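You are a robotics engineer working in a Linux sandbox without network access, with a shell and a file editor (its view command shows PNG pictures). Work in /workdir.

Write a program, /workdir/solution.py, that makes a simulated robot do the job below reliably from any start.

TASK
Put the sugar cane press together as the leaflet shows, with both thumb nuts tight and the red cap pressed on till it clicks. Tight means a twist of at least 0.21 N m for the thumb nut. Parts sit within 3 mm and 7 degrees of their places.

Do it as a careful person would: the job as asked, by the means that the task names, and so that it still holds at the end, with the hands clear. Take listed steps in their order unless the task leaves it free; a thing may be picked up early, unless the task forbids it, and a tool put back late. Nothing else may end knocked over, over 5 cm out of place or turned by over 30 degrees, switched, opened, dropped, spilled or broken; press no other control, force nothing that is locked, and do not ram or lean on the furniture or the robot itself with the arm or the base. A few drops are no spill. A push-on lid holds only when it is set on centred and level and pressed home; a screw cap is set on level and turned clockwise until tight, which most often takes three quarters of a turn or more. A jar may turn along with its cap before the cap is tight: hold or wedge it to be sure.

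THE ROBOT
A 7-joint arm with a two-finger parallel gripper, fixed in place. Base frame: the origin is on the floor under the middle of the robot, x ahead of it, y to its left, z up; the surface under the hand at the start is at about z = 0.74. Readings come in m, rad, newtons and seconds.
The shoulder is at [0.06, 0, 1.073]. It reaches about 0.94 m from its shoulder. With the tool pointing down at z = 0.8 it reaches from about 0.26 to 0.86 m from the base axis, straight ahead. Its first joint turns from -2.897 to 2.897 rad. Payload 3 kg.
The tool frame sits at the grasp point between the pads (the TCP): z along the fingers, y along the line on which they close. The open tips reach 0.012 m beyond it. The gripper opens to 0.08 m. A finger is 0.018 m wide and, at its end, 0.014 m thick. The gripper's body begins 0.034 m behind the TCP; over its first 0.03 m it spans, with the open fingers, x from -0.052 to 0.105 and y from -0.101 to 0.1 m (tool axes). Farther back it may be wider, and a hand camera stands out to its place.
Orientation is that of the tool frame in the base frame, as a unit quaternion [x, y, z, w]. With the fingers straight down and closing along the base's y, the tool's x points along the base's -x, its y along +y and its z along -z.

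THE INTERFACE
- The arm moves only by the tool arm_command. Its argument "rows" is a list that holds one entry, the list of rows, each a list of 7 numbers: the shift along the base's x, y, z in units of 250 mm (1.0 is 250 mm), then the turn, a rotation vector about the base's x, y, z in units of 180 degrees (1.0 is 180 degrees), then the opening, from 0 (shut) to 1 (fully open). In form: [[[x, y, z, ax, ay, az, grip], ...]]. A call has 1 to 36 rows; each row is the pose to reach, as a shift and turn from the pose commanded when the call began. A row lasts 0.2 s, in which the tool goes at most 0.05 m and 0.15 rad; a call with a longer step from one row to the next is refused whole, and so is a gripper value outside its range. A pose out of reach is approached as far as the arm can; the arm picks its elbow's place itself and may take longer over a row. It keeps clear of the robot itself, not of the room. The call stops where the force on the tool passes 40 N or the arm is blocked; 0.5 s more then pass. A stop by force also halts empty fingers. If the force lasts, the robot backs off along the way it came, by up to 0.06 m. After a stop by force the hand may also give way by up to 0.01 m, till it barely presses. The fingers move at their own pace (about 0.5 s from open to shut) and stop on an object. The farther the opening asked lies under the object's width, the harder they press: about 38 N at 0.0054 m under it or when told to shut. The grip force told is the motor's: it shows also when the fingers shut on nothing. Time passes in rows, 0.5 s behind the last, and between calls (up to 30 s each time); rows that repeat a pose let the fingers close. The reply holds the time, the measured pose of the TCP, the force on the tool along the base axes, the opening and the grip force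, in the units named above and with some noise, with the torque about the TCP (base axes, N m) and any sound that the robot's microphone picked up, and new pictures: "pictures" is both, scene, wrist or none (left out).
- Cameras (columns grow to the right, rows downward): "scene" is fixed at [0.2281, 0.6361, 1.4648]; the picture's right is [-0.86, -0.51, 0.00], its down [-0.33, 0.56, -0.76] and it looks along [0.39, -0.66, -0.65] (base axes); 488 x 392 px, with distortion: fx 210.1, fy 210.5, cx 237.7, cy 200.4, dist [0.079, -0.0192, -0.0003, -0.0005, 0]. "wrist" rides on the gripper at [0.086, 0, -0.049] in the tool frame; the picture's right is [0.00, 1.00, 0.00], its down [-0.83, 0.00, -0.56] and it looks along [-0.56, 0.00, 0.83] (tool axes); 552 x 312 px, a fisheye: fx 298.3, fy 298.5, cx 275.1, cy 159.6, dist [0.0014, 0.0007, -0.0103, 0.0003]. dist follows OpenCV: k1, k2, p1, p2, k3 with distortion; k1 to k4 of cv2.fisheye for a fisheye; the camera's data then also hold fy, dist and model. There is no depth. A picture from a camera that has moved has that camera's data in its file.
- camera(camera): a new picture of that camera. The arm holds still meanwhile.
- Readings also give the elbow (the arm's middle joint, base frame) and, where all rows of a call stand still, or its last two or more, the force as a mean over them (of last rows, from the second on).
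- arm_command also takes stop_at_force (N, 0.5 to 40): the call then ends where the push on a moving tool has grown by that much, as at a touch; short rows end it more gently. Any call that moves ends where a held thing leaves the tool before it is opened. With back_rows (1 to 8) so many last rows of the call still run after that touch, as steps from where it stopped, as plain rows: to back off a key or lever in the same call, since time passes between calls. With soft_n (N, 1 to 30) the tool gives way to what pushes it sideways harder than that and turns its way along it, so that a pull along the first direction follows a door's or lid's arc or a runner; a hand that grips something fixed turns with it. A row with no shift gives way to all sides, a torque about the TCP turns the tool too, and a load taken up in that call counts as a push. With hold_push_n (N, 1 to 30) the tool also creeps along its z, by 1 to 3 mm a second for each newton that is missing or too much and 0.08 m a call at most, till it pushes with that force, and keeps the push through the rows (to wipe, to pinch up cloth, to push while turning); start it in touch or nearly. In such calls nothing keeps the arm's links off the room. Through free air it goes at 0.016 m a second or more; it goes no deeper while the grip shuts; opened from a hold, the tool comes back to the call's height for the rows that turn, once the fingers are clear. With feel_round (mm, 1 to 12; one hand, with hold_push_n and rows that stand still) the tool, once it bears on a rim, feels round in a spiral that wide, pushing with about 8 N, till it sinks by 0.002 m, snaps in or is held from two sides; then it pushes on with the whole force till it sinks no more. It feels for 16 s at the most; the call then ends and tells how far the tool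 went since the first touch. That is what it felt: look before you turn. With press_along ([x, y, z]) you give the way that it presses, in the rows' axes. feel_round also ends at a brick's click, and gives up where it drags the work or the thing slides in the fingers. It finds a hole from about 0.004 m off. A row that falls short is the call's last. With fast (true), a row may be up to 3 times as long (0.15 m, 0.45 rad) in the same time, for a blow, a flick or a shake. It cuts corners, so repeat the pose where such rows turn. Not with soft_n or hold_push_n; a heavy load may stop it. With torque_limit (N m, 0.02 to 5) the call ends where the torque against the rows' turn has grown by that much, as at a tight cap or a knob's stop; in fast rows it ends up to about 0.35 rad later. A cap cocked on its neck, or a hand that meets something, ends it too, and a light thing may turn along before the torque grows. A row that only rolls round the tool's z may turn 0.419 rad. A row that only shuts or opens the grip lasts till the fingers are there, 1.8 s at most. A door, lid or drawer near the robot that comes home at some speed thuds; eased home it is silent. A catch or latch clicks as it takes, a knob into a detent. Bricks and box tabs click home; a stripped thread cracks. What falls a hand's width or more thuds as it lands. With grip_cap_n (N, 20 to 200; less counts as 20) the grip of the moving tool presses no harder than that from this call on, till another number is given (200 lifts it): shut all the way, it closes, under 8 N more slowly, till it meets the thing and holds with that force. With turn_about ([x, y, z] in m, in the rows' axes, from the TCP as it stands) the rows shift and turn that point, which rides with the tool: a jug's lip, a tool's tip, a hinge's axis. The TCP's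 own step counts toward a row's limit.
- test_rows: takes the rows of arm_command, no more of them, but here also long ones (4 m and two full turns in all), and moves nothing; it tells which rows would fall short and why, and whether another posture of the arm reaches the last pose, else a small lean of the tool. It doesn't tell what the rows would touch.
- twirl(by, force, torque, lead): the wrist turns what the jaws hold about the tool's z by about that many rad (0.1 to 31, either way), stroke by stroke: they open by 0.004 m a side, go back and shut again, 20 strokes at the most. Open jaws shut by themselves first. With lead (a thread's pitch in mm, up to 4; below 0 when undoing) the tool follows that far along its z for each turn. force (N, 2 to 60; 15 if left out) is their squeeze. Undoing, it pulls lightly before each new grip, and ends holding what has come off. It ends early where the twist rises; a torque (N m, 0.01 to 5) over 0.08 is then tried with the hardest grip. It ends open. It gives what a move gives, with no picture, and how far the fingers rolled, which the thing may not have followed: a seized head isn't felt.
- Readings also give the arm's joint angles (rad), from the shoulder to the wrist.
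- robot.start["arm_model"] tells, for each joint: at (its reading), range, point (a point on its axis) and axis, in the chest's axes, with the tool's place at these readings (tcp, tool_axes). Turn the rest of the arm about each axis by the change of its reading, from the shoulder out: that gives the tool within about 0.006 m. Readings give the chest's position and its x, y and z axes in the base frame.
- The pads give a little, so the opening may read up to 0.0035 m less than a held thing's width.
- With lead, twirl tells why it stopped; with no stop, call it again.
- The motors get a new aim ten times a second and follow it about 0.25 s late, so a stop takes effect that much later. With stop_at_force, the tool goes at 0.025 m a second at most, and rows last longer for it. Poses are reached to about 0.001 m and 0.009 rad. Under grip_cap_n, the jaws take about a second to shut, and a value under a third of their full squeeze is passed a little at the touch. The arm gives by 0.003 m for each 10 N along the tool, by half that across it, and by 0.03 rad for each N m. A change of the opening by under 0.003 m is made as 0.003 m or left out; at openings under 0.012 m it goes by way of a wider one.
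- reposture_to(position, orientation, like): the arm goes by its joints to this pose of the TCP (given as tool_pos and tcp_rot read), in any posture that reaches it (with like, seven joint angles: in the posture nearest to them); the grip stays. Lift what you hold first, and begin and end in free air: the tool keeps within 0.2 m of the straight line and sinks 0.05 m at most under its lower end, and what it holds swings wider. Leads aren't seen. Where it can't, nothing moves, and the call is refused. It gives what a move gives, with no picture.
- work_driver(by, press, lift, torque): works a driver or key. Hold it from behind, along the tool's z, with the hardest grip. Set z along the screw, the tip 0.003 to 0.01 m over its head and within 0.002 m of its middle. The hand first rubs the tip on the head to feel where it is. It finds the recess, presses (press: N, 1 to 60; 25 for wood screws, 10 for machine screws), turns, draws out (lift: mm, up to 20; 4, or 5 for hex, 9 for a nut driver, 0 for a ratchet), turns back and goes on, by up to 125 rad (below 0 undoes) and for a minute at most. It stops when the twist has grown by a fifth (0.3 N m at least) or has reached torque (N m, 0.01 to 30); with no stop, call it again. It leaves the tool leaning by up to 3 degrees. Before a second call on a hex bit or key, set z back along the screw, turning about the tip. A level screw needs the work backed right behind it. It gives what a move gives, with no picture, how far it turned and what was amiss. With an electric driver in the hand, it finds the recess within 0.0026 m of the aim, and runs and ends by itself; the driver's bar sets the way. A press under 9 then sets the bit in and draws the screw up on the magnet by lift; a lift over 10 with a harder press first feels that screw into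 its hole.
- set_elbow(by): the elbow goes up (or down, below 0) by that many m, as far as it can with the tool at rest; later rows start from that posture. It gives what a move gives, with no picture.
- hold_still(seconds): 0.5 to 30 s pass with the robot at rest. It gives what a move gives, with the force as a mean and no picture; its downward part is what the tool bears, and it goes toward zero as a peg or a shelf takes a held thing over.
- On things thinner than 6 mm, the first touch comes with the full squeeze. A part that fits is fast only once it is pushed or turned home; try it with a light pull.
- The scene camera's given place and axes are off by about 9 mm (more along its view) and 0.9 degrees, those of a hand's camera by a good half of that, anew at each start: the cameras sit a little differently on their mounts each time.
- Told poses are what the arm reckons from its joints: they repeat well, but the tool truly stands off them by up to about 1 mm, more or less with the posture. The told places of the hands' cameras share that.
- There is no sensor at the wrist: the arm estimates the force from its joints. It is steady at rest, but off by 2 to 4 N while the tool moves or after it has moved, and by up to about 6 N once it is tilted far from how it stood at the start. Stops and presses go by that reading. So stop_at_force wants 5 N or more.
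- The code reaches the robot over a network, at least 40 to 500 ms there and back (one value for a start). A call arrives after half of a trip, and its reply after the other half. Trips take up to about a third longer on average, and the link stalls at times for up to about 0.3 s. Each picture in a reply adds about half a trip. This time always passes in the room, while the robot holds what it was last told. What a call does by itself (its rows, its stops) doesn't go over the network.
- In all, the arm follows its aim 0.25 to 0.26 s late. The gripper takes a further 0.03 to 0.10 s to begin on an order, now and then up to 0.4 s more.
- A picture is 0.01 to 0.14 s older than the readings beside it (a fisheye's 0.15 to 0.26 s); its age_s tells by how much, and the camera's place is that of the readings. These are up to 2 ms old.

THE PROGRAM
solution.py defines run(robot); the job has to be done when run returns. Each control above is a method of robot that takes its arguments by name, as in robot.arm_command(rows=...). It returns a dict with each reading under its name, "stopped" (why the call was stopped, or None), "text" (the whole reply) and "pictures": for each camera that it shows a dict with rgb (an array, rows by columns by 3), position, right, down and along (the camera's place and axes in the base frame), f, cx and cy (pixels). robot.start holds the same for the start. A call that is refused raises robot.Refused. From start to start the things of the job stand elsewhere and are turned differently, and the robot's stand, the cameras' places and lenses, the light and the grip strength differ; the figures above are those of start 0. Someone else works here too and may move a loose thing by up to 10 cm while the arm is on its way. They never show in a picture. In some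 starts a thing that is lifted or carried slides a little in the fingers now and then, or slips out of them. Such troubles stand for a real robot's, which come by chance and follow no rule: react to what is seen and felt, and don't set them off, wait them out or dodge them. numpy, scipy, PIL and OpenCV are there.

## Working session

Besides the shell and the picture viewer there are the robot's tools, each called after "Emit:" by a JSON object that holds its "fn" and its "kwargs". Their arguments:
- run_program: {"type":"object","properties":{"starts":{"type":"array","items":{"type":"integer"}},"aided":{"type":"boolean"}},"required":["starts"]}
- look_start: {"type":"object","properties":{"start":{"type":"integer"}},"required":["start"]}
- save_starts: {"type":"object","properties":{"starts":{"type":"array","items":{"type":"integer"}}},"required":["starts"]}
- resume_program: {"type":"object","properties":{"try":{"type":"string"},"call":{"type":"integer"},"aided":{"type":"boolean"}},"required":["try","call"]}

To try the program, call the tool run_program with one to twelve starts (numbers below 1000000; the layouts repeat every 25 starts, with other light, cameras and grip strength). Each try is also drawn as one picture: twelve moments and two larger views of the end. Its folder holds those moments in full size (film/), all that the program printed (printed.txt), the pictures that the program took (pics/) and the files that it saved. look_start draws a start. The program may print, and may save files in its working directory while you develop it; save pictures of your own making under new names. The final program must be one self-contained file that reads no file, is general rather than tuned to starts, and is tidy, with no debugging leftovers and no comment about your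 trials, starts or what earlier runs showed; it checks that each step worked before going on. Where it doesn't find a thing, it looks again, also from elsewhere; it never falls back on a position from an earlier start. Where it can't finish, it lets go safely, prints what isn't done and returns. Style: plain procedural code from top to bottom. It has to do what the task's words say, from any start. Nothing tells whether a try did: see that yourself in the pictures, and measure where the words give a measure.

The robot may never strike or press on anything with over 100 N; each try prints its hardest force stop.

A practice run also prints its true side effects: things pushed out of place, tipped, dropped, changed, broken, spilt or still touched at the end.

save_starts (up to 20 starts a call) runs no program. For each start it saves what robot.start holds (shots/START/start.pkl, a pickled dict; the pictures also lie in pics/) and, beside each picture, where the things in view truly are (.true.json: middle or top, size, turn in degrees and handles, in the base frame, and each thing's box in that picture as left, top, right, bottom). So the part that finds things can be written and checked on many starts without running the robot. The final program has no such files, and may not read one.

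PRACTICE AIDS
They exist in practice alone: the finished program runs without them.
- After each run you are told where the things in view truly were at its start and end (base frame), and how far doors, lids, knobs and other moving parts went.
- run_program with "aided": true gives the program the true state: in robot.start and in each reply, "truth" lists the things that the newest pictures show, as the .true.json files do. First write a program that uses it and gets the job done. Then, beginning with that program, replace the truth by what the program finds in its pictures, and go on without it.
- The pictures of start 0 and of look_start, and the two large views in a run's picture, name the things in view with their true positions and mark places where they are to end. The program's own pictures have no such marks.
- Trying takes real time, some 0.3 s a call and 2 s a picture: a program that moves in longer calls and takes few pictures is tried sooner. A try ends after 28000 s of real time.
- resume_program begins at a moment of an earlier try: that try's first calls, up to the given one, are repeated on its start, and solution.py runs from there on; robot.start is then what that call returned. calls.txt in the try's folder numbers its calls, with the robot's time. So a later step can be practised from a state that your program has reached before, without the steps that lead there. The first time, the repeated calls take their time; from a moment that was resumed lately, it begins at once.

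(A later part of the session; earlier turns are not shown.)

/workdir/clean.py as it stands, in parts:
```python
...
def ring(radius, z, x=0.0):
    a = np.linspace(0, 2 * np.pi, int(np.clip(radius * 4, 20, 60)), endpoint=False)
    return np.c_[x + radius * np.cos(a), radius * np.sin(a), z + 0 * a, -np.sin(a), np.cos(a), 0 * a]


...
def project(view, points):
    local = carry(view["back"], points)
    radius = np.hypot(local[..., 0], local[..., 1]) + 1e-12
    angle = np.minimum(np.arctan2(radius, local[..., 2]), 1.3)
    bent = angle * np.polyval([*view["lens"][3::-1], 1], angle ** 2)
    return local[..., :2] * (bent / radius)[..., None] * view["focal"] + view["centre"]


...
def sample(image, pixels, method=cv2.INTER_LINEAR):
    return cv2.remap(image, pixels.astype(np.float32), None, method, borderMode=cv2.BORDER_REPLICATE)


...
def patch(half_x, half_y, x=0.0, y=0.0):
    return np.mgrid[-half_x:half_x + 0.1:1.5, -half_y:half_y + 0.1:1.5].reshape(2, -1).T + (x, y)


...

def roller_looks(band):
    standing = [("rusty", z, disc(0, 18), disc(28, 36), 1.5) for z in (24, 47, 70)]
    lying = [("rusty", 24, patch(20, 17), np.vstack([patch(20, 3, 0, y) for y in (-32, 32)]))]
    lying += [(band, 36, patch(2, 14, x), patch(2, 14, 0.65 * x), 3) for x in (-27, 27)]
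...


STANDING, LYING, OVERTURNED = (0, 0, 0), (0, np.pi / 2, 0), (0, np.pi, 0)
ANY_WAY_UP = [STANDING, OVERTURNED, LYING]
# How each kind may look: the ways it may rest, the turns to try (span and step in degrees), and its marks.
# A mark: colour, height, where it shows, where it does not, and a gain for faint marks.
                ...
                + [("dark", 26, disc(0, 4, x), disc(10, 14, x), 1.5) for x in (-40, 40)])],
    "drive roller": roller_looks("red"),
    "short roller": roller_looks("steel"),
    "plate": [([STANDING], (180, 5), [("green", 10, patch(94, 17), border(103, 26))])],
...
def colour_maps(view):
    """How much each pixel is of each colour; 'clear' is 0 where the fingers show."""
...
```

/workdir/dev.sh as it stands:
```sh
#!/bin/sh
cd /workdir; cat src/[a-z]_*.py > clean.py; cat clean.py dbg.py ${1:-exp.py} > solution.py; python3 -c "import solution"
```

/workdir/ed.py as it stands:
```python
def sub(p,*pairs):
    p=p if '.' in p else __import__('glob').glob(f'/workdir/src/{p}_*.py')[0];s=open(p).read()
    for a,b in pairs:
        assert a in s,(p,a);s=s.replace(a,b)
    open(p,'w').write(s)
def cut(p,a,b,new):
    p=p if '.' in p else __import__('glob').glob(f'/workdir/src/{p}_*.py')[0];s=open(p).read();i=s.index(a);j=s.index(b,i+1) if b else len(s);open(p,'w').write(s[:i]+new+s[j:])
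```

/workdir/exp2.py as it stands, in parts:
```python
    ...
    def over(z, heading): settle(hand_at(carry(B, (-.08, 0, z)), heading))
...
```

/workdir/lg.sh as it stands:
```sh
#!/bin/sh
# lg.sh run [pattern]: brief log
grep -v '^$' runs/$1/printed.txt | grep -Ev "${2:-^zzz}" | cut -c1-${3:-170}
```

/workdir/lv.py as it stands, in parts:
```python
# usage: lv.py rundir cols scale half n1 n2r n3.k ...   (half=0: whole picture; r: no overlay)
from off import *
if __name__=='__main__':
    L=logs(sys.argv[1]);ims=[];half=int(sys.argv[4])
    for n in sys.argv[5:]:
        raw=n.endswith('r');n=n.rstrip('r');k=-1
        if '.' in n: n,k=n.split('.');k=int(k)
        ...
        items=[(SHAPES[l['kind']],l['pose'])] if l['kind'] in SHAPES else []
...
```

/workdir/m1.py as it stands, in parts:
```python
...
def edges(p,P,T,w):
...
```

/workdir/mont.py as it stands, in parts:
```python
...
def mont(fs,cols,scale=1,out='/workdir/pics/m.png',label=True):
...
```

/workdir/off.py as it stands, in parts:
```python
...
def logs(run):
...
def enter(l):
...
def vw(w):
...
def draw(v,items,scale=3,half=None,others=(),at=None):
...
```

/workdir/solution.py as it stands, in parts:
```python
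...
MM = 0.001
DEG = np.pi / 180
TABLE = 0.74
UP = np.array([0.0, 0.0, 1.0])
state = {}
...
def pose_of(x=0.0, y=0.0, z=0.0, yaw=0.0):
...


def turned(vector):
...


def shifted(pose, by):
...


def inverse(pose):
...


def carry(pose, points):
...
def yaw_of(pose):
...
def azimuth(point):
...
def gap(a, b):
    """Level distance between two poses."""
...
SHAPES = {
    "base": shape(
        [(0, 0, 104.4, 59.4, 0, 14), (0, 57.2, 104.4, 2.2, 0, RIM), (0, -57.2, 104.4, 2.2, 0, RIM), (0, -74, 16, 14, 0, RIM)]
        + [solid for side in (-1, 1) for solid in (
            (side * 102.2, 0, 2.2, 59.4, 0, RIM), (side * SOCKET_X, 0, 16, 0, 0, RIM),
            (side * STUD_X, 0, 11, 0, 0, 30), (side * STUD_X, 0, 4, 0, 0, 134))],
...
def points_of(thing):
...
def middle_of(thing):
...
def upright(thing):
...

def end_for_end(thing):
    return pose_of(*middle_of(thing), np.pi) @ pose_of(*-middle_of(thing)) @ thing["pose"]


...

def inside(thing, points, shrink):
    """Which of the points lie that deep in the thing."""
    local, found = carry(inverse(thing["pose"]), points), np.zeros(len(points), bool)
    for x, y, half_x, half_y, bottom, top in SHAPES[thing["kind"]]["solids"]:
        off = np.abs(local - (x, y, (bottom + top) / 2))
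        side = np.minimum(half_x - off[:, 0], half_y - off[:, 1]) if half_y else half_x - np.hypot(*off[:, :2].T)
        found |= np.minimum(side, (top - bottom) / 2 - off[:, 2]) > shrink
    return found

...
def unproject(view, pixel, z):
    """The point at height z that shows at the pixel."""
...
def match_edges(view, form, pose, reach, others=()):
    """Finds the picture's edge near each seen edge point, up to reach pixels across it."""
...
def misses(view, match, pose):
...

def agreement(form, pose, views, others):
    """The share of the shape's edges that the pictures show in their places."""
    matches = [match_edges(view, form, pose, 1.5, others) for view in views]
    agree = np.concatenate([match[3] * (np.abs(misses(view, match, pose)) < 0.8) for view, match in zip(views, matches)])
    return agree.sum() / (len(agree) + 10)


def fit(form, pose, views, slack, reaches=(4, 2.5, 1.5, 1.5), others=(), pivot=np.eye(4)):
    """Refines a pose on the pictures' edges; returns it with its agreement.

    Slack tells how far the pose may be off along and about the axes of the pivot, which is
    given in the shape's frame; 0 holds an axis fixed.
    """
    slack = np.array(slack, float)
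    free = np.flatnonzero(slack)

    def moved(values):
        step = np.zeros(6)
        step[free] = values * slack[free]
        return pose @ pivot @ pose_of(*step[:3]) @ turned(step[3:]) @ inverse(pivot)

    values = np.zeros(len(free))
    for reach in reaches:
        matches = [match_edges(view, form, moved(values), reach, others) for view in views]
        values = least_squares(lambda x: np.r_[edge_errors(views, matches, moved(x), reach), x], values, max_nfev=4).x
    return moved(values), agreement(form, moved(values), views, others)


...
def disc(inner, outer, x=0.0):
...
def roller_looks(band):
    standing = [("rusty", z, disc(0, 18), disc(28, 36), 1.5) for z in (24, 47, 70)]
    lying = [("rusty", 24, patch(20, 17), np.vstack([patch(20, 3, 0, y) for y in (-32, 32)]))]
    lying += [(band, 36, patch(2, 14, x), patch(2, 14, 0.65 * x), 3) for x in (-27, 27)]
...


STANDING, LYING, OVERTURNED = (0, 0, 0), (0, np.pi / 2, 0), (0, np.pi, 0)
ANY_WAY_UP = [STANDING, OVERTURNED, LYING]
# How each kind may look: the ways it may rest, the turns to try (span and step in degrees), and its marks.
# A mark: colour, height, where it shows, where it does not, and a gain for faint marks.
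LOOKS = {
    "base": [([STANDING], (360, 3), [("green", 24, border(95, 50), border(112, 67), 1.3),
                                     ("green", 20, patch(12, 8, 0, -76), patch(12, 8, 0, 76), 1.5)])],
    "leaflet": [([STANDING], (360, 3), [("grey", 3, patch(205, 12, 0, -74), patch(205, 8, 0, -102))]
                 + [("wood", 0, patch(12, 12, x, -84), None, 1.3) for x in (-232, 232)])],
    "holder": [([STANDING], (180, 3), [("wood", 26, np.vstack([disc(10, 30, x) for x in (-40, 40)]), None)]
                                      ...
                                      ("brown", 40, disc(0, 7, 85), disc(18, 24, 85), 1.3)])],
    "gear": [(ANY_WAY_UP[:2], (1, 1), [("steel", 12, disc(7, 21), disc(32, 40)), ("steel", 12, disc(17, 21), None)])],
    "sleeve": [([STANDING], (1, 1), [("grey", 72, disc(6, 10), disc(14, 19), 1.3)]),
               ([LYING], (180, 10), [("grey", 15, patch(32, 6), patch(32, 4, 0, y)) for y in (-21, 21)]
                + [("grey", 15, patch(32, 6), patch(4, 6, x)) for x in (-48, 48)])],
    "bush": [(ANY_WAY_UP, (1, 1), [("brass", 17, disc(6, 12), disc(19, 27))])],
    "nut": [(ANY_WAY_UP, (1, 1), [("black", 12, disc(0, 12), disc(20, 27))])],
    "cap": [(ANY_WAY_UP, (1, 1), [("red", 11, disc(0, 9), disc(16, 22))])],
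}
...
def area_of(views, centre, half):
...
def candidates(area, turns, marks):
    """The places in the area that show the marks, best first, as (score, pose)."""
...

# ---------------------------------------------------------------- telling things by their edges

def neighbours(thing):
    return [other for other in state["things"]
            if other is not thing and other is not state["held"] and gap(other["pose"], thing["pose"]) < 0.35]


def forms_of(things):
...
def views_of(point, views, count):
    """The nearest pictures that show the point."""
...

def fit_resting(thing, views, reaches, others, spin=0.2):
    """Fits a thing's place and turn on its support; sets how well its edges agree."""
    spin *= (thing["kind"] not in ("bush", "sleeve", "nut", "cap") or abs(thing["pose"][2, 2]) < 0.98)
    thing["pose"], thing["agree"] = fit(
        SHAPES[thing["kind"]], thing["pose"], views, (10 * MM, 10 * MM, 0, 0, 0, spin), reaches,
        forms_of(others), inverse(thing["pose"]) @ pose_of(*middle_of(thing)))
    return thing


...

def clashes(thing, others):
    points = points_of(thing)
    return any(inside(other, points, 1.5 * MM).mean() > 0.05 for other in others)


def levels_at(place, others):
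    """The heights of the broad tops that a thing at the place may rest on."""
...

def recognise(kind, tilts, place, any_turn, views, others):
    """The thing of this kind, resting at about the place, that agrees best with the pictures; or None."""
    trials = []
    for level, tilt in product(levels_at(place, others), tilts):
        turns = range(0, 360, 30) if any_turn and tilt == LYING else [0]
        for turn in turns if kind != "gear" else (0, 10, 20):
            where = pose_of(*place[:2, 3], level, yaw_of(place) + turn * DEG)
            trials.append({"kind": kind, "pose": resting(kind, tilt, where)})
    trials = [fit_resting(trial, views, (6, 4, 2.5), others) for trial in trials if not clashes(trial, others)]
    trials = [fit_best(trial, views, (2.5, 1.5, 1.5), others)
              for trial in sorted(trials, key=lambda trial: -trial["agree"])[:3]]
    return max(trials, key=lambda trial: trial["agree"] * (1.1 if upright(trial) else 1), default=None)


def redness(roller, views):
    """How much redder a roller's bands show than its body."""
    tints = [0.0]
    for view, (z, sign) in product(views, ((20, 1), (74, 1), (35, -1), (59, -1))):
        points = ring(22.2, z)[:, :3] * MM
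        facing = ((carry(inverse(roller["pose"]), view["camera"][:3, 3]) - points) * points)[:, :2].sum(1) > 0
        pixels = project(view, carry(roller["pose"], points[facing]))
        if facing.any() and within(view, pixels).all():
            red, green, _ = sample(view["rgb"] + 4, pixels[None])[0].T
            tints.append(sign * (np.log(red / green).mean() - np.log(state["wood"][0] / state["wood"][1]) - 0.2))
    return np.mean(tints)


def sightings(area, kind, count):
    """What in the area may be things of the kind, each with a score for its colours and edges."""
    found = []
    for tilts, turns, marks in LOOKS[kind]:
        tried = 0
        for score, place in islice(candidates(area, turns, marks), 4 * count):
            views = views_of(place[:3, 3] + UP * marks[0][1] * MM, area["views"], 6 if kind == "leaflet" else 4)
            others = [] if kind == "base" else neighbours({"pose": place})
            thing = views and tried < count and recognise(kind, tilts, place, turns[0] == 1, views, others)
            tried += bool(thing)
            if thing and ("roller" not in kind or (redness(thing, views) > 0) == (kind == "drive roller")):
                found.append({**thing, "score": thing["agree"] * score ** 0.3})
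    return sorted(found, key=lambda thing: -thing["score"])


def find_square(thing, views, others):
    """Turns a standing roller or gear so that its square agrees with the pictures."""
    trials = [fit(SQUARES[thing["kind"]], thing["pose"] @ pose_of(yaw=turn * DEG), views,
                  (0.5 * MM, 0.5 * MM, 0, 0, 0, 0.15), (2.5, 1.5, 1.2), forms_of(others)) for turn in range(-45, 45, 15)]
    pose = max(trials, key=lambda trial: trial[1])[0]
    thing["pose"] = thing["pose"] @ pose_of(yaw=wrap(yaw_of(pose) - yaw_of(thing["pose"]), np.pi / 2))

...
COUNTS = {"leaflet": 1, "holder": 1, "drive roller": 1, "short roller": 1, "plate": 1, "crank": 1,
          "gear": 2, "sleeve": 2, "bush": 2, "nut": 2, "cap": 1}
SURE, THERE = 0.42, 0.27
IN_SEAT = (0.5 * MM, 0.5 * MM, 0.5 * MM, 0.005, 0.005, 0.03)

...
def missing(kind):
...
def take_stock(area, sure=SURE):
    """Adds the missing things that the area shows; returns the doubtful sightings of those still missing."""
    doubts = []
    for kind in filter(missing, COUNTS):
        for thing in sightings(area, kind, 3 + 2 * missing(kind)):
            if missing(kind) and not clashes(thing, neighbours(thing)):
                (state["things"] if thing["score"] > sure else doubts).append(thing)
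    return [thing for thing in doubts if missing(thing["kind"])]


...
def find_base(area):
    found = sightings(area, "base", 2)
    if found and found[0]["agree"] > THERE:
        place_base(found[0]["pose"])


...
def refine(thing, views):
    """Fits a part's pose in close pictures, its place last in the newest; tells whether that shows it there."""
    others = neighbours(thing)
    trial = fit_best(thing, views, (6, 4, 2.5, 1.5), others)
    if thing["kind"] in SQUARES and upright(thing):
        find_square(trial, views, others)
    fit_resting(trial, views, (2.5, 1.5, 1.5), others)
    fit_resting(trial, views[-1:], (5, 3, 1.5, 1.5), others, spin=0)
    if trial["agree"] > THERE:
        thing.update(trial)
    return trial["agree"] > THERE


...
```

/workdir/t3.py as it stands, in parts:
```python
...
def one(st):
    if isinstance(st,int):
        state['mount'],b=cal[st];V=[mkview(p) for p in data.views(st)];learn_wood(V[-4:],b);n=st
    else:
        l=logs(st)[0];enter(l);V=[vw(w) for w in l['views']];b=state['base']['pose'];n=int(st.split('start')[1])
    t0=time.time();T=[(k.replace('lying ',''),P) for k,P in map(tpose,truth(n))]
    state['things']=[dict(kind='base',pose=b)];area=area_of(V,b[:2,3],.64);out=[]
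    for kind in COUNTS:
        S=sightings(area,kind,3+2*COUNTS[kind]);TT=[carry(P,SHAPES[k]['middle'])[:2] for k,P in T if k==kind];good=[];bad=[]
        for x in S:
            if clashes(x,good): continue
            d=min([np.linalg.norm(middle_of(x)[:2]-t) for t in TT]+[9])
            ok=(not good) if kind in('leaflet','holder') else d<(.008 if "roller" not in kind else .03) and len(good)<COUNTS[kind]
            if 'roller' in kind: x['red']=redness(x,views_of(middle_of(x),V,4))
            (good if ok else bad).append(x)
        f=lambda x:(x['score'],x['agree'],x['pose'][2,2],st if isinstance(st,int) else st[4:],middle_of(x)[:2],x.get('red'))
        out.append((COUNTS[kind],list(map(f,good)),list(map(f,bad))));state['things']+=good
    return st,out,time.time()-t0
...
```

```bash
cd /workdir && grep -n "truth" src_026/*.py old* 2>/dev/null | head -3; grep -h -m2 "truth" runs/00[1-9]*/solution.py | sort | uniq | head -8; cat > p.py <<'E'
from ed import *
cut('b','def end_for_end(','def inside(','''def lean_of(pose):
    """How many degrees a thing in this pose is tipped over."""
    return np.arccos(np.clip(pose[2, 2], -1, 1)) / DEG


def tipped(thing):
    return abs(thing["pose"][2, 2]) < 0.98


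def end_for_end(thing):
    middle = SHAPES[thing["kind"]]["middle"]
    return thing["pose"] @ pose_of(*middle) @ turned((0, np.pi, 0)) @ pose_of(*-middle)


def resting(kind, tilt, place):
    """The pose of a thing that rests at the place, tipped over by that many degrees."""
    if not tilt:
        return place
    pose = turned((0, tilt * DEG, 0)) @ pose_of(*-SHAPES[kind]["middle"])
    return place @ shifted(pose, -UP * carry(pose, SHAPES[kind]["skin"])[:, 2].min())


''')
cut('c','def agreement(','def fit(','''def votes(form, pose, views, others):
    """For each seen edge point of the shape, how clearly the pictures show an edge in its place (0 to 1)."""
    matches = [match_edges(view, form, pose, 1.5, others) for view in views]
    return np.concatenate([match[3] * (np.abs(misses(view, match, pose)) < 0.8) for view, match in zip(views, matches)])


def agreement(form, pose, views, others):
    """The share of the shape's edges that the pictures show in their places."""
    agree = votes(form, pose, views, others)
    return agree.sum() / (len(agree) + 10)


''')
sub('d',('''    return [([STANDING], (1, 1), standing), ([LYING], (180, 7.5), lying)]


STANDING, LYING, OVERTURNED = (0, 0, 0), (0, np.pi / 2, 0), (0, np.pi, 0)
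ANY_WAY_UP = [STANDING, OVERTURNED, LYING]
# How each kind may look: the ways it may rest, the turns''','''    leaning = [("rusty", 35, disc(0, 16), disc(44, 50), 1.2)]
    return [([STANDING], (1, 1), standing), ([LYING], (180, 7.5), lying), ([35, 60, 85, 105], (1, 1), leaning)]


STANDING, LYING, OVERTURNED = 0, 90, 180
# How each kind may look: the tilts that it may rest at, the turns'''),
('[(ANY_WAY_UP[:2], (1, 1), [("steel"','[([STANDING], (1, 1), [("steel"'),
('([LYING], (180, 10), [("grey"','([LYING, 72, 108], (180, 10), [("grey"'),
('"bush": [(ANY_WAY_UP,','"bush": [([STANDING, 61, LYING],'),('"nut": [(ANY_WAY_UP,','"nut": [([STANDING, 43, LYING],'),('"cap": [(ANY_WAY_UP,','"cap": [([STANDING, LYING],'))
cut('d','def fit_resting(','def clashes(','''def fit_resting(thing, views, reaches, others, turning=True):
    """Fits a thing's place and turn on its support, and the tilt of a long one that lies or leans."""
    kind, level = thing["kind"], points_of(thing)[:, 2].min()
    spin = 0.2 * (turning and (kind not in TURNED or tipped(thing)))
    tip = 0.1 * (turning and kind in LONG and tipped(thing) and len(views) > 1)
    pivot = inverse(thing["pose"]) @ pose_of(*middle_of(thing), azimuth(thing["pose"][:2, 2]))
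    thing["pose"], thing["agree"] = fit(SHAPES[kind], thing["pose"], views, (10 * MM, 10 * MM, 20 * MM * tip, 0, tip, spin),
                                        reaches, forms_of(others), pivot)
    thing["pose"] = shifted(thing["pose"], UP * (level - points_of(thing)[:, 2].min()))
    return thing


def fit_best(thing, views, reaches, others):
    """The same, from each pose that is easily mistaken for the thing's: slid along its length or end for end."""
    kind, level = thing["kind"], points_of(thing)[:, 2].min()
    swaps = kind in ("bush", "nut", "cap", "gear") and not tipped(thing) or kind != "sleeve" and abs(thing["pose"][2, 2]) < 0.3
    slides = (0, -7 * MM, 7 * MM) if tipped(thing) or kind in ("plate", "crank") else (0,)
    spins = (0, 30 * DEG, 60 * DEG) if tipped(thing) and "roller" in kind else (0,)
    trials = []
    for end, slide, spin in product([thing["pose"], end_for_end(thing)][:1 + swaps], slides, spins):
        trial = {**thing, "pose": end @ (pose_of(z=slide, yaw=spin) if tipped(thing) else pose_of(x=slide))}
        trial["pose"] = shifted(trial["pose"], UP * (level - points_of(trial)[:, 2].min()))
        fit_resting(trial, views, reaches, others)
        evidence = (votes(SHAPES[kind], trial["pose"], views, forms_of(others)) - 0.3).sum()
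        trials.append({**trial, "pose": trial["pose"] @ pose_of(yaw=-spin), "evidence": evidence * (1 + 0.15 * upright(trial))})
    return max(trials, key=lambda trial: trial["evidence"])


''')
cut('d','def recognise(','def redness(','''def recognise(kind, tilts, place, any_turn, views, others):
    """The thing of this kind, resting at about the place, that the pictures bear out best; or None."""
    found = []
    for group in (tilts[:1], tilts[1:]):
        trials = [{"kind": kind, "pose": resting(kind, tilt, pose_of(*place[:2, 3], level, yaw_of(place) + turn * DEG))}
                  for level, tilt in product(levels_at(place, others), group)
                  for turn in (range(0, 360, 30) if any_turn and tilt else (0, 10, 20) if kind == "gear" else [0])]
        reaches = (10, 6, 4, 2.5) if any_turn and kind in LONG and any(group) else (6, 4, 2.5)
        trials = [fit_resting(trial, views, reaches, others) for trial in trials if not clashes(trial, others)]
        found += [fit_best(trial, views, (2.5, 1.5, 1.5), others) for trial in sorted(trials, key=lambda trial: -trial["agree"])[:3]]
        if any(trial["agree"] > CLEAR for trial in found):
            break
    return max(found, key=lambda trial: trial["evidence"], default=None)


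''')
cut('d','def sightings(','def find_square(','''def sightings(area, kind, wanted):
    """What in the area may be things of the kind, each with a score for its colours and edges."""
    found = []
    for tilts, turns, marks in LOOKS[kind]:
        tries = 3 + 2 * wanted
        for score, place in islice(candidates(area, turns, marks), 4 * tries):
            if not tries or sum(thing["score"] > CLEAR for thing in found) >= wanted:
                break
            views = views_of(place[:3, 3] + UP * marks[0][1] * MM, area["views"], 6 if kind == "leaflet" else 4)
            others = [] if kind == "base" else neighbours({"pose": place})
            thing = views and recognise(kind, tilts, place, turns[0] == 1, views, others)
            tries -= bool(thing)
            if thing and ("roller" not in kind or (redness(thing, views) > 0) == (kind == "drive roller")):
                found.append({**thing, "score": thing["agree"] * score ** 0.3})
    return sorted(found, key=lambda thing: -thing["score"])


''')
sub('d',('''telling things by their edges
''','''telling things by their edges

TURNED = ("bush", "sleeve", "nut", "cap")
LONG = ("short roller", "drive roller", "sleeve")
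CLEAR, SURE, THERE = 0.58, 0.42, 0.27

'''))
sub('f',('SURE, THERE = 0.42, 0.27\n',''),('sightings(area, kind, 3 + 2 * missing(kind))','sightings(area, kind, missing(kind))'),('sightings(area, "base", 2)','sightings(area, "base", 1)'))
sub('g',('others, spin=0)','others, turning=False)'))
sub('t3.py',('3+2*COUNTS[kind]','COUNTS[kind]'))
E
python p.py && ./dev.sh && cat > t12.py <<'E'
from off import *
def redo(run,n,kind):
    L=logs(run);l=[x for x in L if x['n']==n][0];enter(l);V=[vw(w) for w in l['views']]
    old=[x for x in L if x['n']<n][-1]['things']
    state['things']=[t for t in state['things'] if t['kind']!=kind or 'seat' in t or any(o['kind']==kind and gap(o['pose'],t['pose'])<1e-3 for o in old)]
    c=np.mean([unproject(v,v['centre']-(0,59),TABLE+.02) for v in V],0);t0=time.time()
    area=area_of(V,c,.22);S=sightings(area,kind,1)
    print(run,n,round(time.time()-t0,1),[(round(x['agree'],2),round(x['score'],2),round(x['evidence']),round(lean_of(x['pose'])),np.round(middle_of(x)*1000-(0,0,740))) for x in S[:2]])
    return draw(V[1],[(SHAPES[kind],x['pose']) for x in S[:1]],2.5,150,at=middle_of(S[0])) if S else np.zeros((300,300,3),np.uint8)
if __name__=='__main__':
  ims=[redo(*a) for a in [('027_start13',41,'drive roller'),('027_start13',54,'drive roller'),('027_start8',16,'bush'),('027_start8',21,'bush'),('027_start1',25,'bush'),('027_start5',18,'bush'),('027_start11',13,'bush'),('027_start15',13,'bush'),('027_start11',60,'sleeve'),('026_start62',29,'short roller'),('026_start74',113,'crank'),('027_start7',26,'short roller')]]
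  mont(ims,4,1)
E
python t12.py
```

```text
        if not state.get("surveyed") and not any(o["kind"] == k and gap(o["pose"], P) < .015 for o in state["truth"]):
    b=[t for t in robot.start['truth'] if 'base' in t['name']][0]
    for t in reply.get("truth") or []:
027_start13 41 57.2 [(np.float32(0.38), np.float32(0.38), 87, 60, array([809., 195.,  35.])), (np.float32(0.34), np.float32(0.34), 53, 41, array([815., 202.,  40.]))]
027_start13 54 58.5 [(np.float32(0.36), np.float32(0.34), 44, 43, array([709.,  -9.,  39.])), (np.float32(0.33), np.float32(0.28), 21, 38, array([677.,   5.,  42.]))]
027_start8 16 2.9 [(np.float32(0.49), np.float32(0.46), 86, 61, array([786., 279.,  14.]))]
027_start8 21 2.9 [(np.float32(0.56), np.float32(0.53), 118, 61, array([786., 278.,  14.]))]
027_start1 25 0.3 [(np.float32(0.81), np.float32(0.65), 237, 180, array([555., 556.,   8.]))]
027_start5 18 0.2 [(np.float32(0.8), np.float32(0.63), 243, 180, array([881., -24.,   8.]))]
027_start11 13 2.2 [(np.float32(0.72), np.float32(0.66), 190, 90, array([595., 464.,  14.]))]
027_start15 13 2.4 [(np.float32(0.7), np.float32(0.66), 181, 90, array([545., 265.,  14.]))]
027_start11 60 0.9 [(np.float32(0.77), np.float32(0.75), 226, 90, array([702., 194.,  11.])), (np.float32(0.33), np.float32(0.27), 16, 0, array([844.,  46.,  36.]))]
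026_start62 29 65.8 [(np.float32(0.42), np.float32(0.38), 43, 60, array([644.,  11.,  49.])), (np.float32(0.36), np.float32(0.35), 57, 81, array([811., 219.,  27.]))]
026_start74 113 0.9 [(np.float32(0.78), np.float32(0.78), 340, 0, array([ 741., -236.,   22.]))]
027_start7 26 0.5 [(np.float32(0.7), np.float32(0.66), 479, 0, array([782., 303.,  48.]))]
```

View /workdir/pics/m.png

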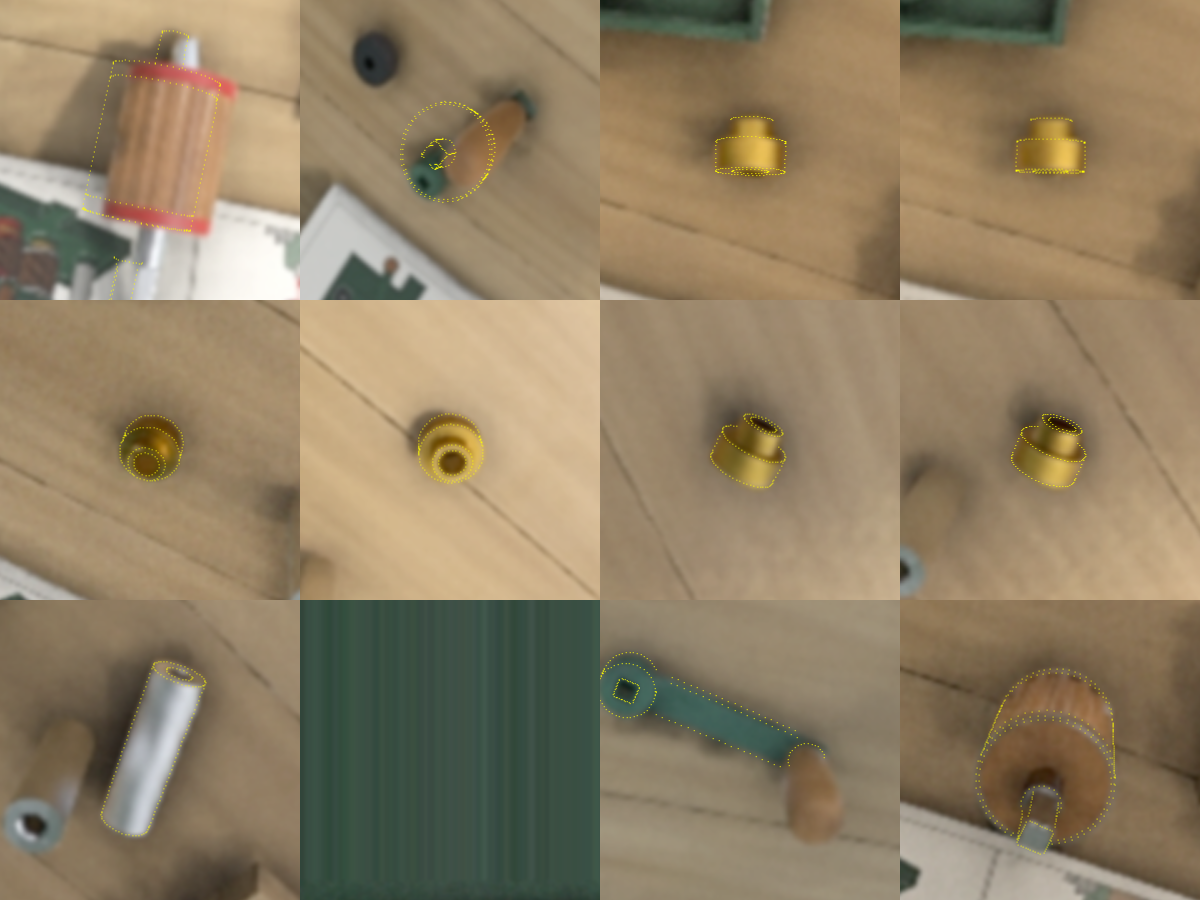

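```bash
cd /workdir && cat > p.py <<'E'
from ed import *
cut('d','def roller_looks(','STANDING, LYING, OVERTURNED','''STANDING_DUMMY''')
sub('d',('STANDING_DUMMYSTANDING, LYING, OVERTURNED = 0, 90, 180\n','''STANDING, LYING, OVERTURNED = 0, 90, 180
ROLLER_LOOKS = [([STANDING], (1, 1), [("rusty", z, disc(0, 18), disc(28, 36), 1.5) for z in (24, 47, 70)]),
                (range(20, 111, 10), (1, 1), [("rusty", 28, disc(0, 24), disc(38, 46), 1.2)])]
'''),('roller_looks("red")','ROLLER_LOOKS'),('roller_looks("steel")','ROLLER_LOOKS'))
cut('d','def recognise(','def redness(','''def fallen_rollers(kind, poses, views):
    """Of the poses, each a little shifted, the few in which a roller's body covers its colour best."""
    body = np.vstack([ring(21, z)[::4, :3] for z in (25, 47, 69)]) * MM
    shifts = np.array(list(product(range(-12, 13, 3), range(-12, 13, 3), [0]))) * MM
    trials = []
    for pose in poses:
        points = carry(pose, body) + shifts[:, None]
        cover = np.mean([sample(colour_maps(view)["rusty"], project(view, points)) for view in views], axis=(0, 2))
        trials.append((cover.max(), shifted(pose, shifts[cover.argmax()])))
    state["dbg"] = max(t[0] for t in trials)
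    return [pose for cover, pose in sorted(trials, key=lambda trial: -trial[0])[:10] if cover > 0.55]


def recognise(kind, tilts, place, any_turn, views, others):
    """The thing of this kind, resting at about the place, that the pictures bear out best; or None."""
    found = []
    for group in ([tilt for tilt in tilts if not tilt], [tilt for tilt in tilts if tilt]):
        poses = [resting(kind, tilt, pose_of(*place[:2, 3], level, yaw_of(place) + turn * DEG))
                 for level, tilt in product(levels_at(place, others), group)
                 for turn in (range(0, 360, 20) if any_turn and tilt else (0, 10, 20) if kind == "gear" else [0])]
        if "roller" in kind and any(group):
            poses = fallen_rollers(kind, poses, views)
        trials = [{"kind": kind, "pose": pose} for pose in poses]
        trials = [fit_resting(trial, views, (6, 4, 2.5), others) for trial in trials if not clashes(trial, others)]
        found += [fit_best(trial, views, (2.5, 1.5, 1.5), others) for trial in sorted(trials, key=lambda trial: -trial["agree"])[:2]]
        if any(trial["agree"] > CLEAR for trial in found):
            break
    return max(found, key=lambda trial: trial["evidence"], default=None)


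''')
E
python p.py && ./dev.sh && cat > t13.py <<'E'
from t12 import *
f=s.fallen_rollers
def g(*a):
    r=f(*a);print('   cover',round(float(state['dbg']),2),[round(lean_of(p)) for p in r]);return r
s.fallen_rollers=g
ims=[redo(*a) for a in [('027_start13',41,'drive roller'),('027_start13',44,'drive roller'),('027_start13',46,'drive roller'),('027_start13',54,'drive roller'),('026_start62',29,'short roller'),('026_start62',32,'short roller')]]
mont(ims,4,1)
E
./lg.sh 027_start13 | grep stock | cut -c1-50 | sed -n 5,12p; python t13.py
```

```text
41 326 stock base cpu 1 missing ['drive roller']  
42 338 stock base cpu 4 missing ['drive roller']  
44 356 stock base cpu 1 missing ['drive roller']  
46 376 stock base cpu 1 missing ['drive roller'] 
48 448 stock base cpu 5 missing ['drive roller']  
49 471 stock base cpu 3 missing ['drive roller']  
51 488 stock base cpu 1 missing ['drive roller']  
54 526 stock base cpu 1 missing ['drive roller']  
   cover 0.95 [60, 110, 70, 50, 100, 80, 90, 90, 100, 80]
027_start13 41 3.5 [(np.float32(0.64), np.float32(0.62), 349, 57, array([809., 202.,  36.])), (np.float32(0.23), np.float32(0.21), -84, 0, array([797., 201.,  49.]))]
   cover 0.78 [50, 60, 100, 80, 110, 110, 70, 40, 70, 30]
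027_start13 44 2.6 [(np.float32(0.76), np.float32(0.63), 268, 57, array([809., 202.,  36.])), (np.float32(0.21), np.float32(0.17), -79, 0, array([805., 193.,  49.]))]
   cover 0.9 [50, 110, 60, 70, 40, 30, 110, 70, 40, 30]
027_start13 46 4.1 [(np.float32(0.69), np.float32(0.65), 293, 55, array([809., 202.,  36.]))]
   cover 0.23 []
   cover 0.43 []
   cover 0.41 []
   cover 0.59 [20, 20, 20, 20, 20, 20, 20, 20, 30, 30]
   cover 0.22 []
   cover 0.4 []
   cover 0.54 []
   cover 0.48 []
   cover 0.31 []
   cover 0.22 []
   cover 0.25 []
   cover 0.53 []
   cover 0.36 []
   cover 0.5 []
   cover 0.37 []
027_start13 54 3.1 [(np.float32(0.17), np.float32(0.14), -112, 0, array([684.,  11.,  49.]))]
   cover 0.91 [20, 20, 30, 30, 40, 20, 20, 20, 50, 40]
   cover 0.64 [60, 110, 70, 70, 110, 80, 80, 100, 50, 70]
   cover 0.81 [110, 80, 100, 90, 100, 80, 60, 90, 70, 70]
   cover 0.46 []
   cover 0.86 [20, 20, 30, 20, 30, 30, 40, 40, 20, 30]
   cover 0.64 [60, 110, 70, 110, 70, 80, 60, 100, 100, 80]
   cover 0.8 [100, 110, 80, 90, 80, 90, 70, 100, 100, 80]
   cover 0.35 []
   cover 0.52 []
   cover 0.44 []
   cover 0.5 []
   cover 0.65 [90, 90, 100, 100, 90, 90, 100, 80, 90, 80]
   cover 0.71 [40, 30, 50, 60, 50, 20, 30, 20, 40, 30]
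   cover 0.58 [90, 90, 90, 90]
026_start62 29 13.2 [(np.float32(0.37), np.float32(0.34), 61, 71, array([816., 217.,  31.])), (np.float32(0.43), np.float32(0.33), 77, 86, array([809., 216.,  24.]))]
   cover 0.96 [110, 70, 60, 110, 30, 40, 70, 20, 20, 50]
   cover 0.62 [90, 110, 90, 110, 110, 80, 40, 50, 100, 70]
   cover 0.96 [70, 100, 110, 60, 110, 80, 70, 60, 100, 80]
   cover 0.83 [20, 20, 20, 30, 30, 20, 20, 20, 20, 30]
   cover 0.3 []
   cover 0.62 [70, 70, 110, 110, 90, 80, 100, 80, 70, 110]
   cover 0.54 []
   cover 0.55 [90]
   cover 0.2 []
   cover 0.49 []
   cover 0.57 [100, 80, 90, 90, 100, 100, 110, 90, 110, 90]
   cover 0.21 []
026_start62 32 17.6 [(np.float32(0.54), np.float32(0.51), 235, 95, array([810., 214.,  25.])), (np.float32(0.42), np.float32(0.29), 79, 72, array([810., 216.,  31.]))]
```

```bash
cd /workdir && cat > p.py <<'E'
from ed import *
cut('d','STANDING, LYING, OVERTURNED = 0','# How each kind may look','''def roller_looks(band):
    standing = [("rusty", z, disc(0, 18), disc(28, 36), 1.5) for z in (24, 47, 70)]
    lying = [("rusty", 24, patch(20, 17), np.vstack([patch(20, 3, 0, y) for y in (-32, 32)]))]
    lying += [(band, 36, patch(2, 14, x), patch(2, 14, 0.65 * x), 3) for x in (-27, 27)]
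    leaning = [("rusty", 28, disc(0, 24), disc(38, 46), 1.2)]
    return [([STANDING], (1, 1), standing), ([LYING], (180, 7.5), lying), ([20, 30, 40, 50, 60, 70, 80, 90, 105], (1, 1), leaning)]


STANDING, LYING, OVERTURNED = 0, 90, 180
''')
sub('d',('"drive roller": ROLLER_LOOKS','"drive roller": roller_looks("red")'),('"short roller": ROLLER_LOOKS','"short roller": roller_looks("steel")'),
('kind in LONG and tipped(thing) and len(views) > 1','kind in LONG and 0.01 < abs(thing["pose"][2, 2]) < 0.98 and len(views) > 1'),
('''for group in ([tilt for tilt in tilts if not tilt], [tilt for tilt in tilts if tilt]):''',
'''for group in ({STANDING} & set(tilts), {LYING} & set(tilts), set(tilts) - {STANDING, LYING}):'''),
('if "roller" in kind and any(group):','if "roller" in kind and any_turn and any(group):'),
('''    trials = []
    for pose in poses:
        points = carry(pose, body) + shifts[:, None]
        cover = np.mean([sample(colour_maps(view)["rusty"], project(view, points)) for view in views], axis=(0, 2))
        trials.append((cover.max(), shifted(pose, shifts[cover.argmax()])))
''','''    spindle = np.outer([3, 10, 84, 92, 100, 108], UP) * MM
    trials = []
    for pose in poses:
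        rust, steel = [np.mean([sample(colour_maps(view)[colour], project(view, carry(pose, points) + shifts[:, None]))
                                for view in views], axis=(0, 2)) for colour, points in (("rusty", body), ("steel", spindle))]
        cover = rust * (0.75 + 0.25 * steel)
        trials.append((cover.max(), shifted(pose, shifts[cover.argmax()])))
'''),('def fallen_rollers(kind, poses','def fallen_rollers(poses'),('fallen_rollers(kind, poses','fallen_rollers(poses'),('[:10] if cover > 0.55','[:6] if cover > 0.55'),
('a roller\'s body covers its colour best','a roller covers its colours best'))
E
python p.py && ./dev.sh && python t13.py | grep -v '\[\]'
```

```text
   cover 0.79 [90, 90, 90, 90, 90, 90]
   cover 0.89 [60, 70, 50, 80, 40, 105]
027_start13 41 8.9 [(np.float32(0.64), np.float32(0.62), 349, 57, array([809., 202.,  36.])), (np.float32(0.23), np.float32(0.21), -84, 0, array([797., 201.,  49.]))]
   cover 0.62 [90, 90, 90, 90, 90, 90]
   cover 0.71 [60, 50, 80, 70, 40, 70]
027_start13 44 7.5 [(np.float32(0.76), np.float32(0.63), 268, 57, array([809., 202.,  36.])), (np.float32(0.21), np.float32(0.17), -79, 0, array([805., 193.,  49.]))]
   cover 0.66 [90, 90, 90, 90, 90, 90]
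   cover 0.84 [60, 50, 40, 40, 30, 70]
027_start13 46 5.5 [(np.float32(0.69), np.float32(0.65), 293, 55, array([809., 202.,  36.]))]
027_start13 54 3.9 [(np.float32(0.17), np.float32(0.14), -112, 0, array([684.,  11.,  49.]))]
   cover 0.7 [90, 90, 90, 90, 90, 90]
   cover 0.75 [20, 30, 70, 80, 70, 50]
   cover 0.59 [60, 70, 50, 60, 70]
   cover 0.66 [90, 90, 90, 90, 90, 90]
   cover 0.66 [80, 70, 70, 40, 105, 80]
   cover 0.66 [30, 20, 20, 20, 40, 30]
   cover 0.59 [60, 70, 60, 70, 50]
   cover 0.68 [90, 90, 90, 90, 90, 90]
   cover 0.7 [105, 105, 80, 80, 105, 80]
   cover 0.56 [90]
   cover 0.59 [60, 30, 50, 40, 50, 20]
026_start62 29 17.5 [(np.float32(0.37), np.float32(0.34), 61, 71, array([816., 217.,  31.])), (np.float32(0.34), np.float32(0.32), 42, 90, array([812., 216.,  22.]))]
026_start62 32 2.1 [(np.float32(0.75), np.float32(0.7), 431, 90, array([812., 214.,  22.])), (np.float32(0.24), np.float32(0.22), -64, 0, array([805., 218.,  48.]))]
```

```bash
cd /workdir && cat > t13.py <<'E'
from t12 import *
f=s.recognise
def g(kind,tilts,place,*a):
    r=f(kind,tilts,place,*a)
    if tilts==[90]: print('  cand',place[:2,3]*1000,round(yaw_of(place)/DEG),[clashes(dict(kind=kind,pose=resting(kind,90,place@pose_of(yaw=t))),a[-1]) for t in (0,np.pi)],r and (round(r['agree'],2),middle_of(r)*1000,round(azimuth(r['pose'][:2,2])/DEG)))
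    return r
s.recognise=g
redo('026_start62',29,'short roller')
E
python t13.py; python lv.py 026_start62 3 1 0 29.0r 29.1r 29.2r
```

```text
  cand [814.06 220.64] 60 [False, False] (np.float32(0.34), array([811.64, 216.3 , 762.2 ]), 57)
  cand [824.06  35.64] 90 [False, False] (np.float32(0.28), array([821.53,  27.33, 762.2 ]), -91)
  cand [804.06 195.64] 30 [False, False] (np.float32(0.31), array([811.74, 199.16, 762.2 ]), 26)
  cand [826.56  10.64] 82 [False, False] (np.float32(0.29), array([822.9,   4.8, 762.2]), 81)
  cand [836.56 235.64] 75 [False, False] (np.float32(0.31), array([831.66, 228.83, 762.2 ]), 76)
026_start62 29 18.4 [(np.float32(0.37), np.float32(0.34), 61, 71, array([816., 217.,  31.])), (np.float32(0.34), np.float32(0.32), 42, 90, array([812., 216.,  22.]))]
```

View /workdir/pics/m.png

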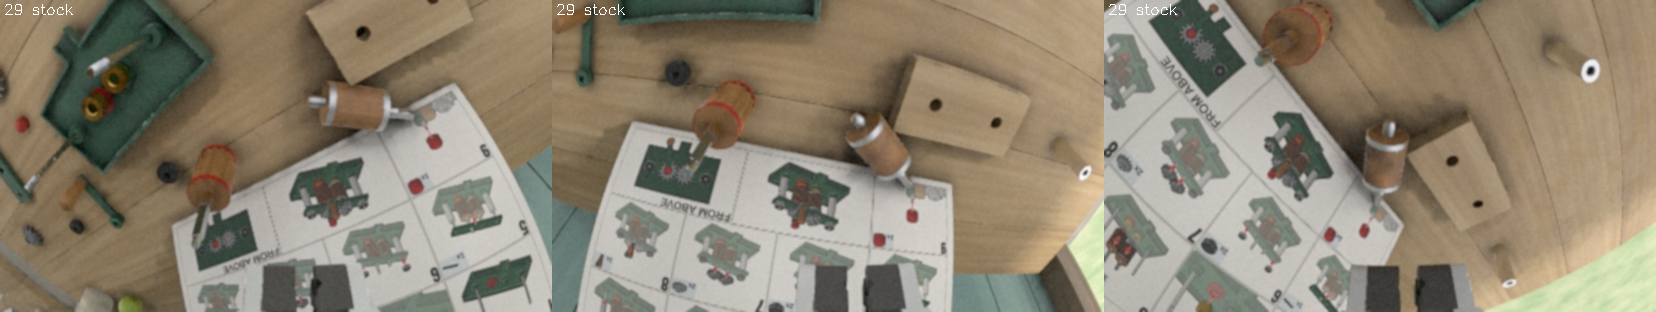

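```bash
cd /workdir; ls; wc -l src/*.py; cat dev.sh build.sh
```

```text
build.sh
bv.sh
cal.pkl
cal2.pkl
clean.py
crop.py
d2.py
data.py
dbg.py
dev.sh
dims.py
ed.py
emb.py
exp.py
exp2.py
exp3.py
exp4.py
exp5.py
exp_drop.py
geo.py
he0.npy
he0b.npy
he3.npy
hv.py
lg.sh
lib0.py
lv.py
m1.py
m2.py
m3.py
m4.py
m5.py
m6.py
mont.py
off.py
p.py
pics
prof.py
runs
scenes.pkl
shots
sl.py
sl2.py
sl3.py
solution.py
src
src_026
src_v1
start0
t1.py
t10.py
t11.py
t12.py
t13.py
t2.py
t3.out
t3.pkl
t3.py
t4.py
t5.out
t5.py
t6.py
t7.py
t8.py
t9.py
tab.py
   66 src/a_head.py
  189 src/b_shapes.py
  195 src/c_views.py
  273 src/d_find.py
  246 src/e_motion.py
  150 src/f_survey.py
  296 src/g_handle.py
  237 src/h_build.py
 1652 total
#!/bin/sh
cd /workdir; cat src/[a-z]_*.py > clean.py; cat clean.py dbg.py ${1:-exp.py} > solution.py; python3 -c "import solution"
#!/bin/sh
cd /workdir; cat src/[a-z]_*.py > solution.py
```

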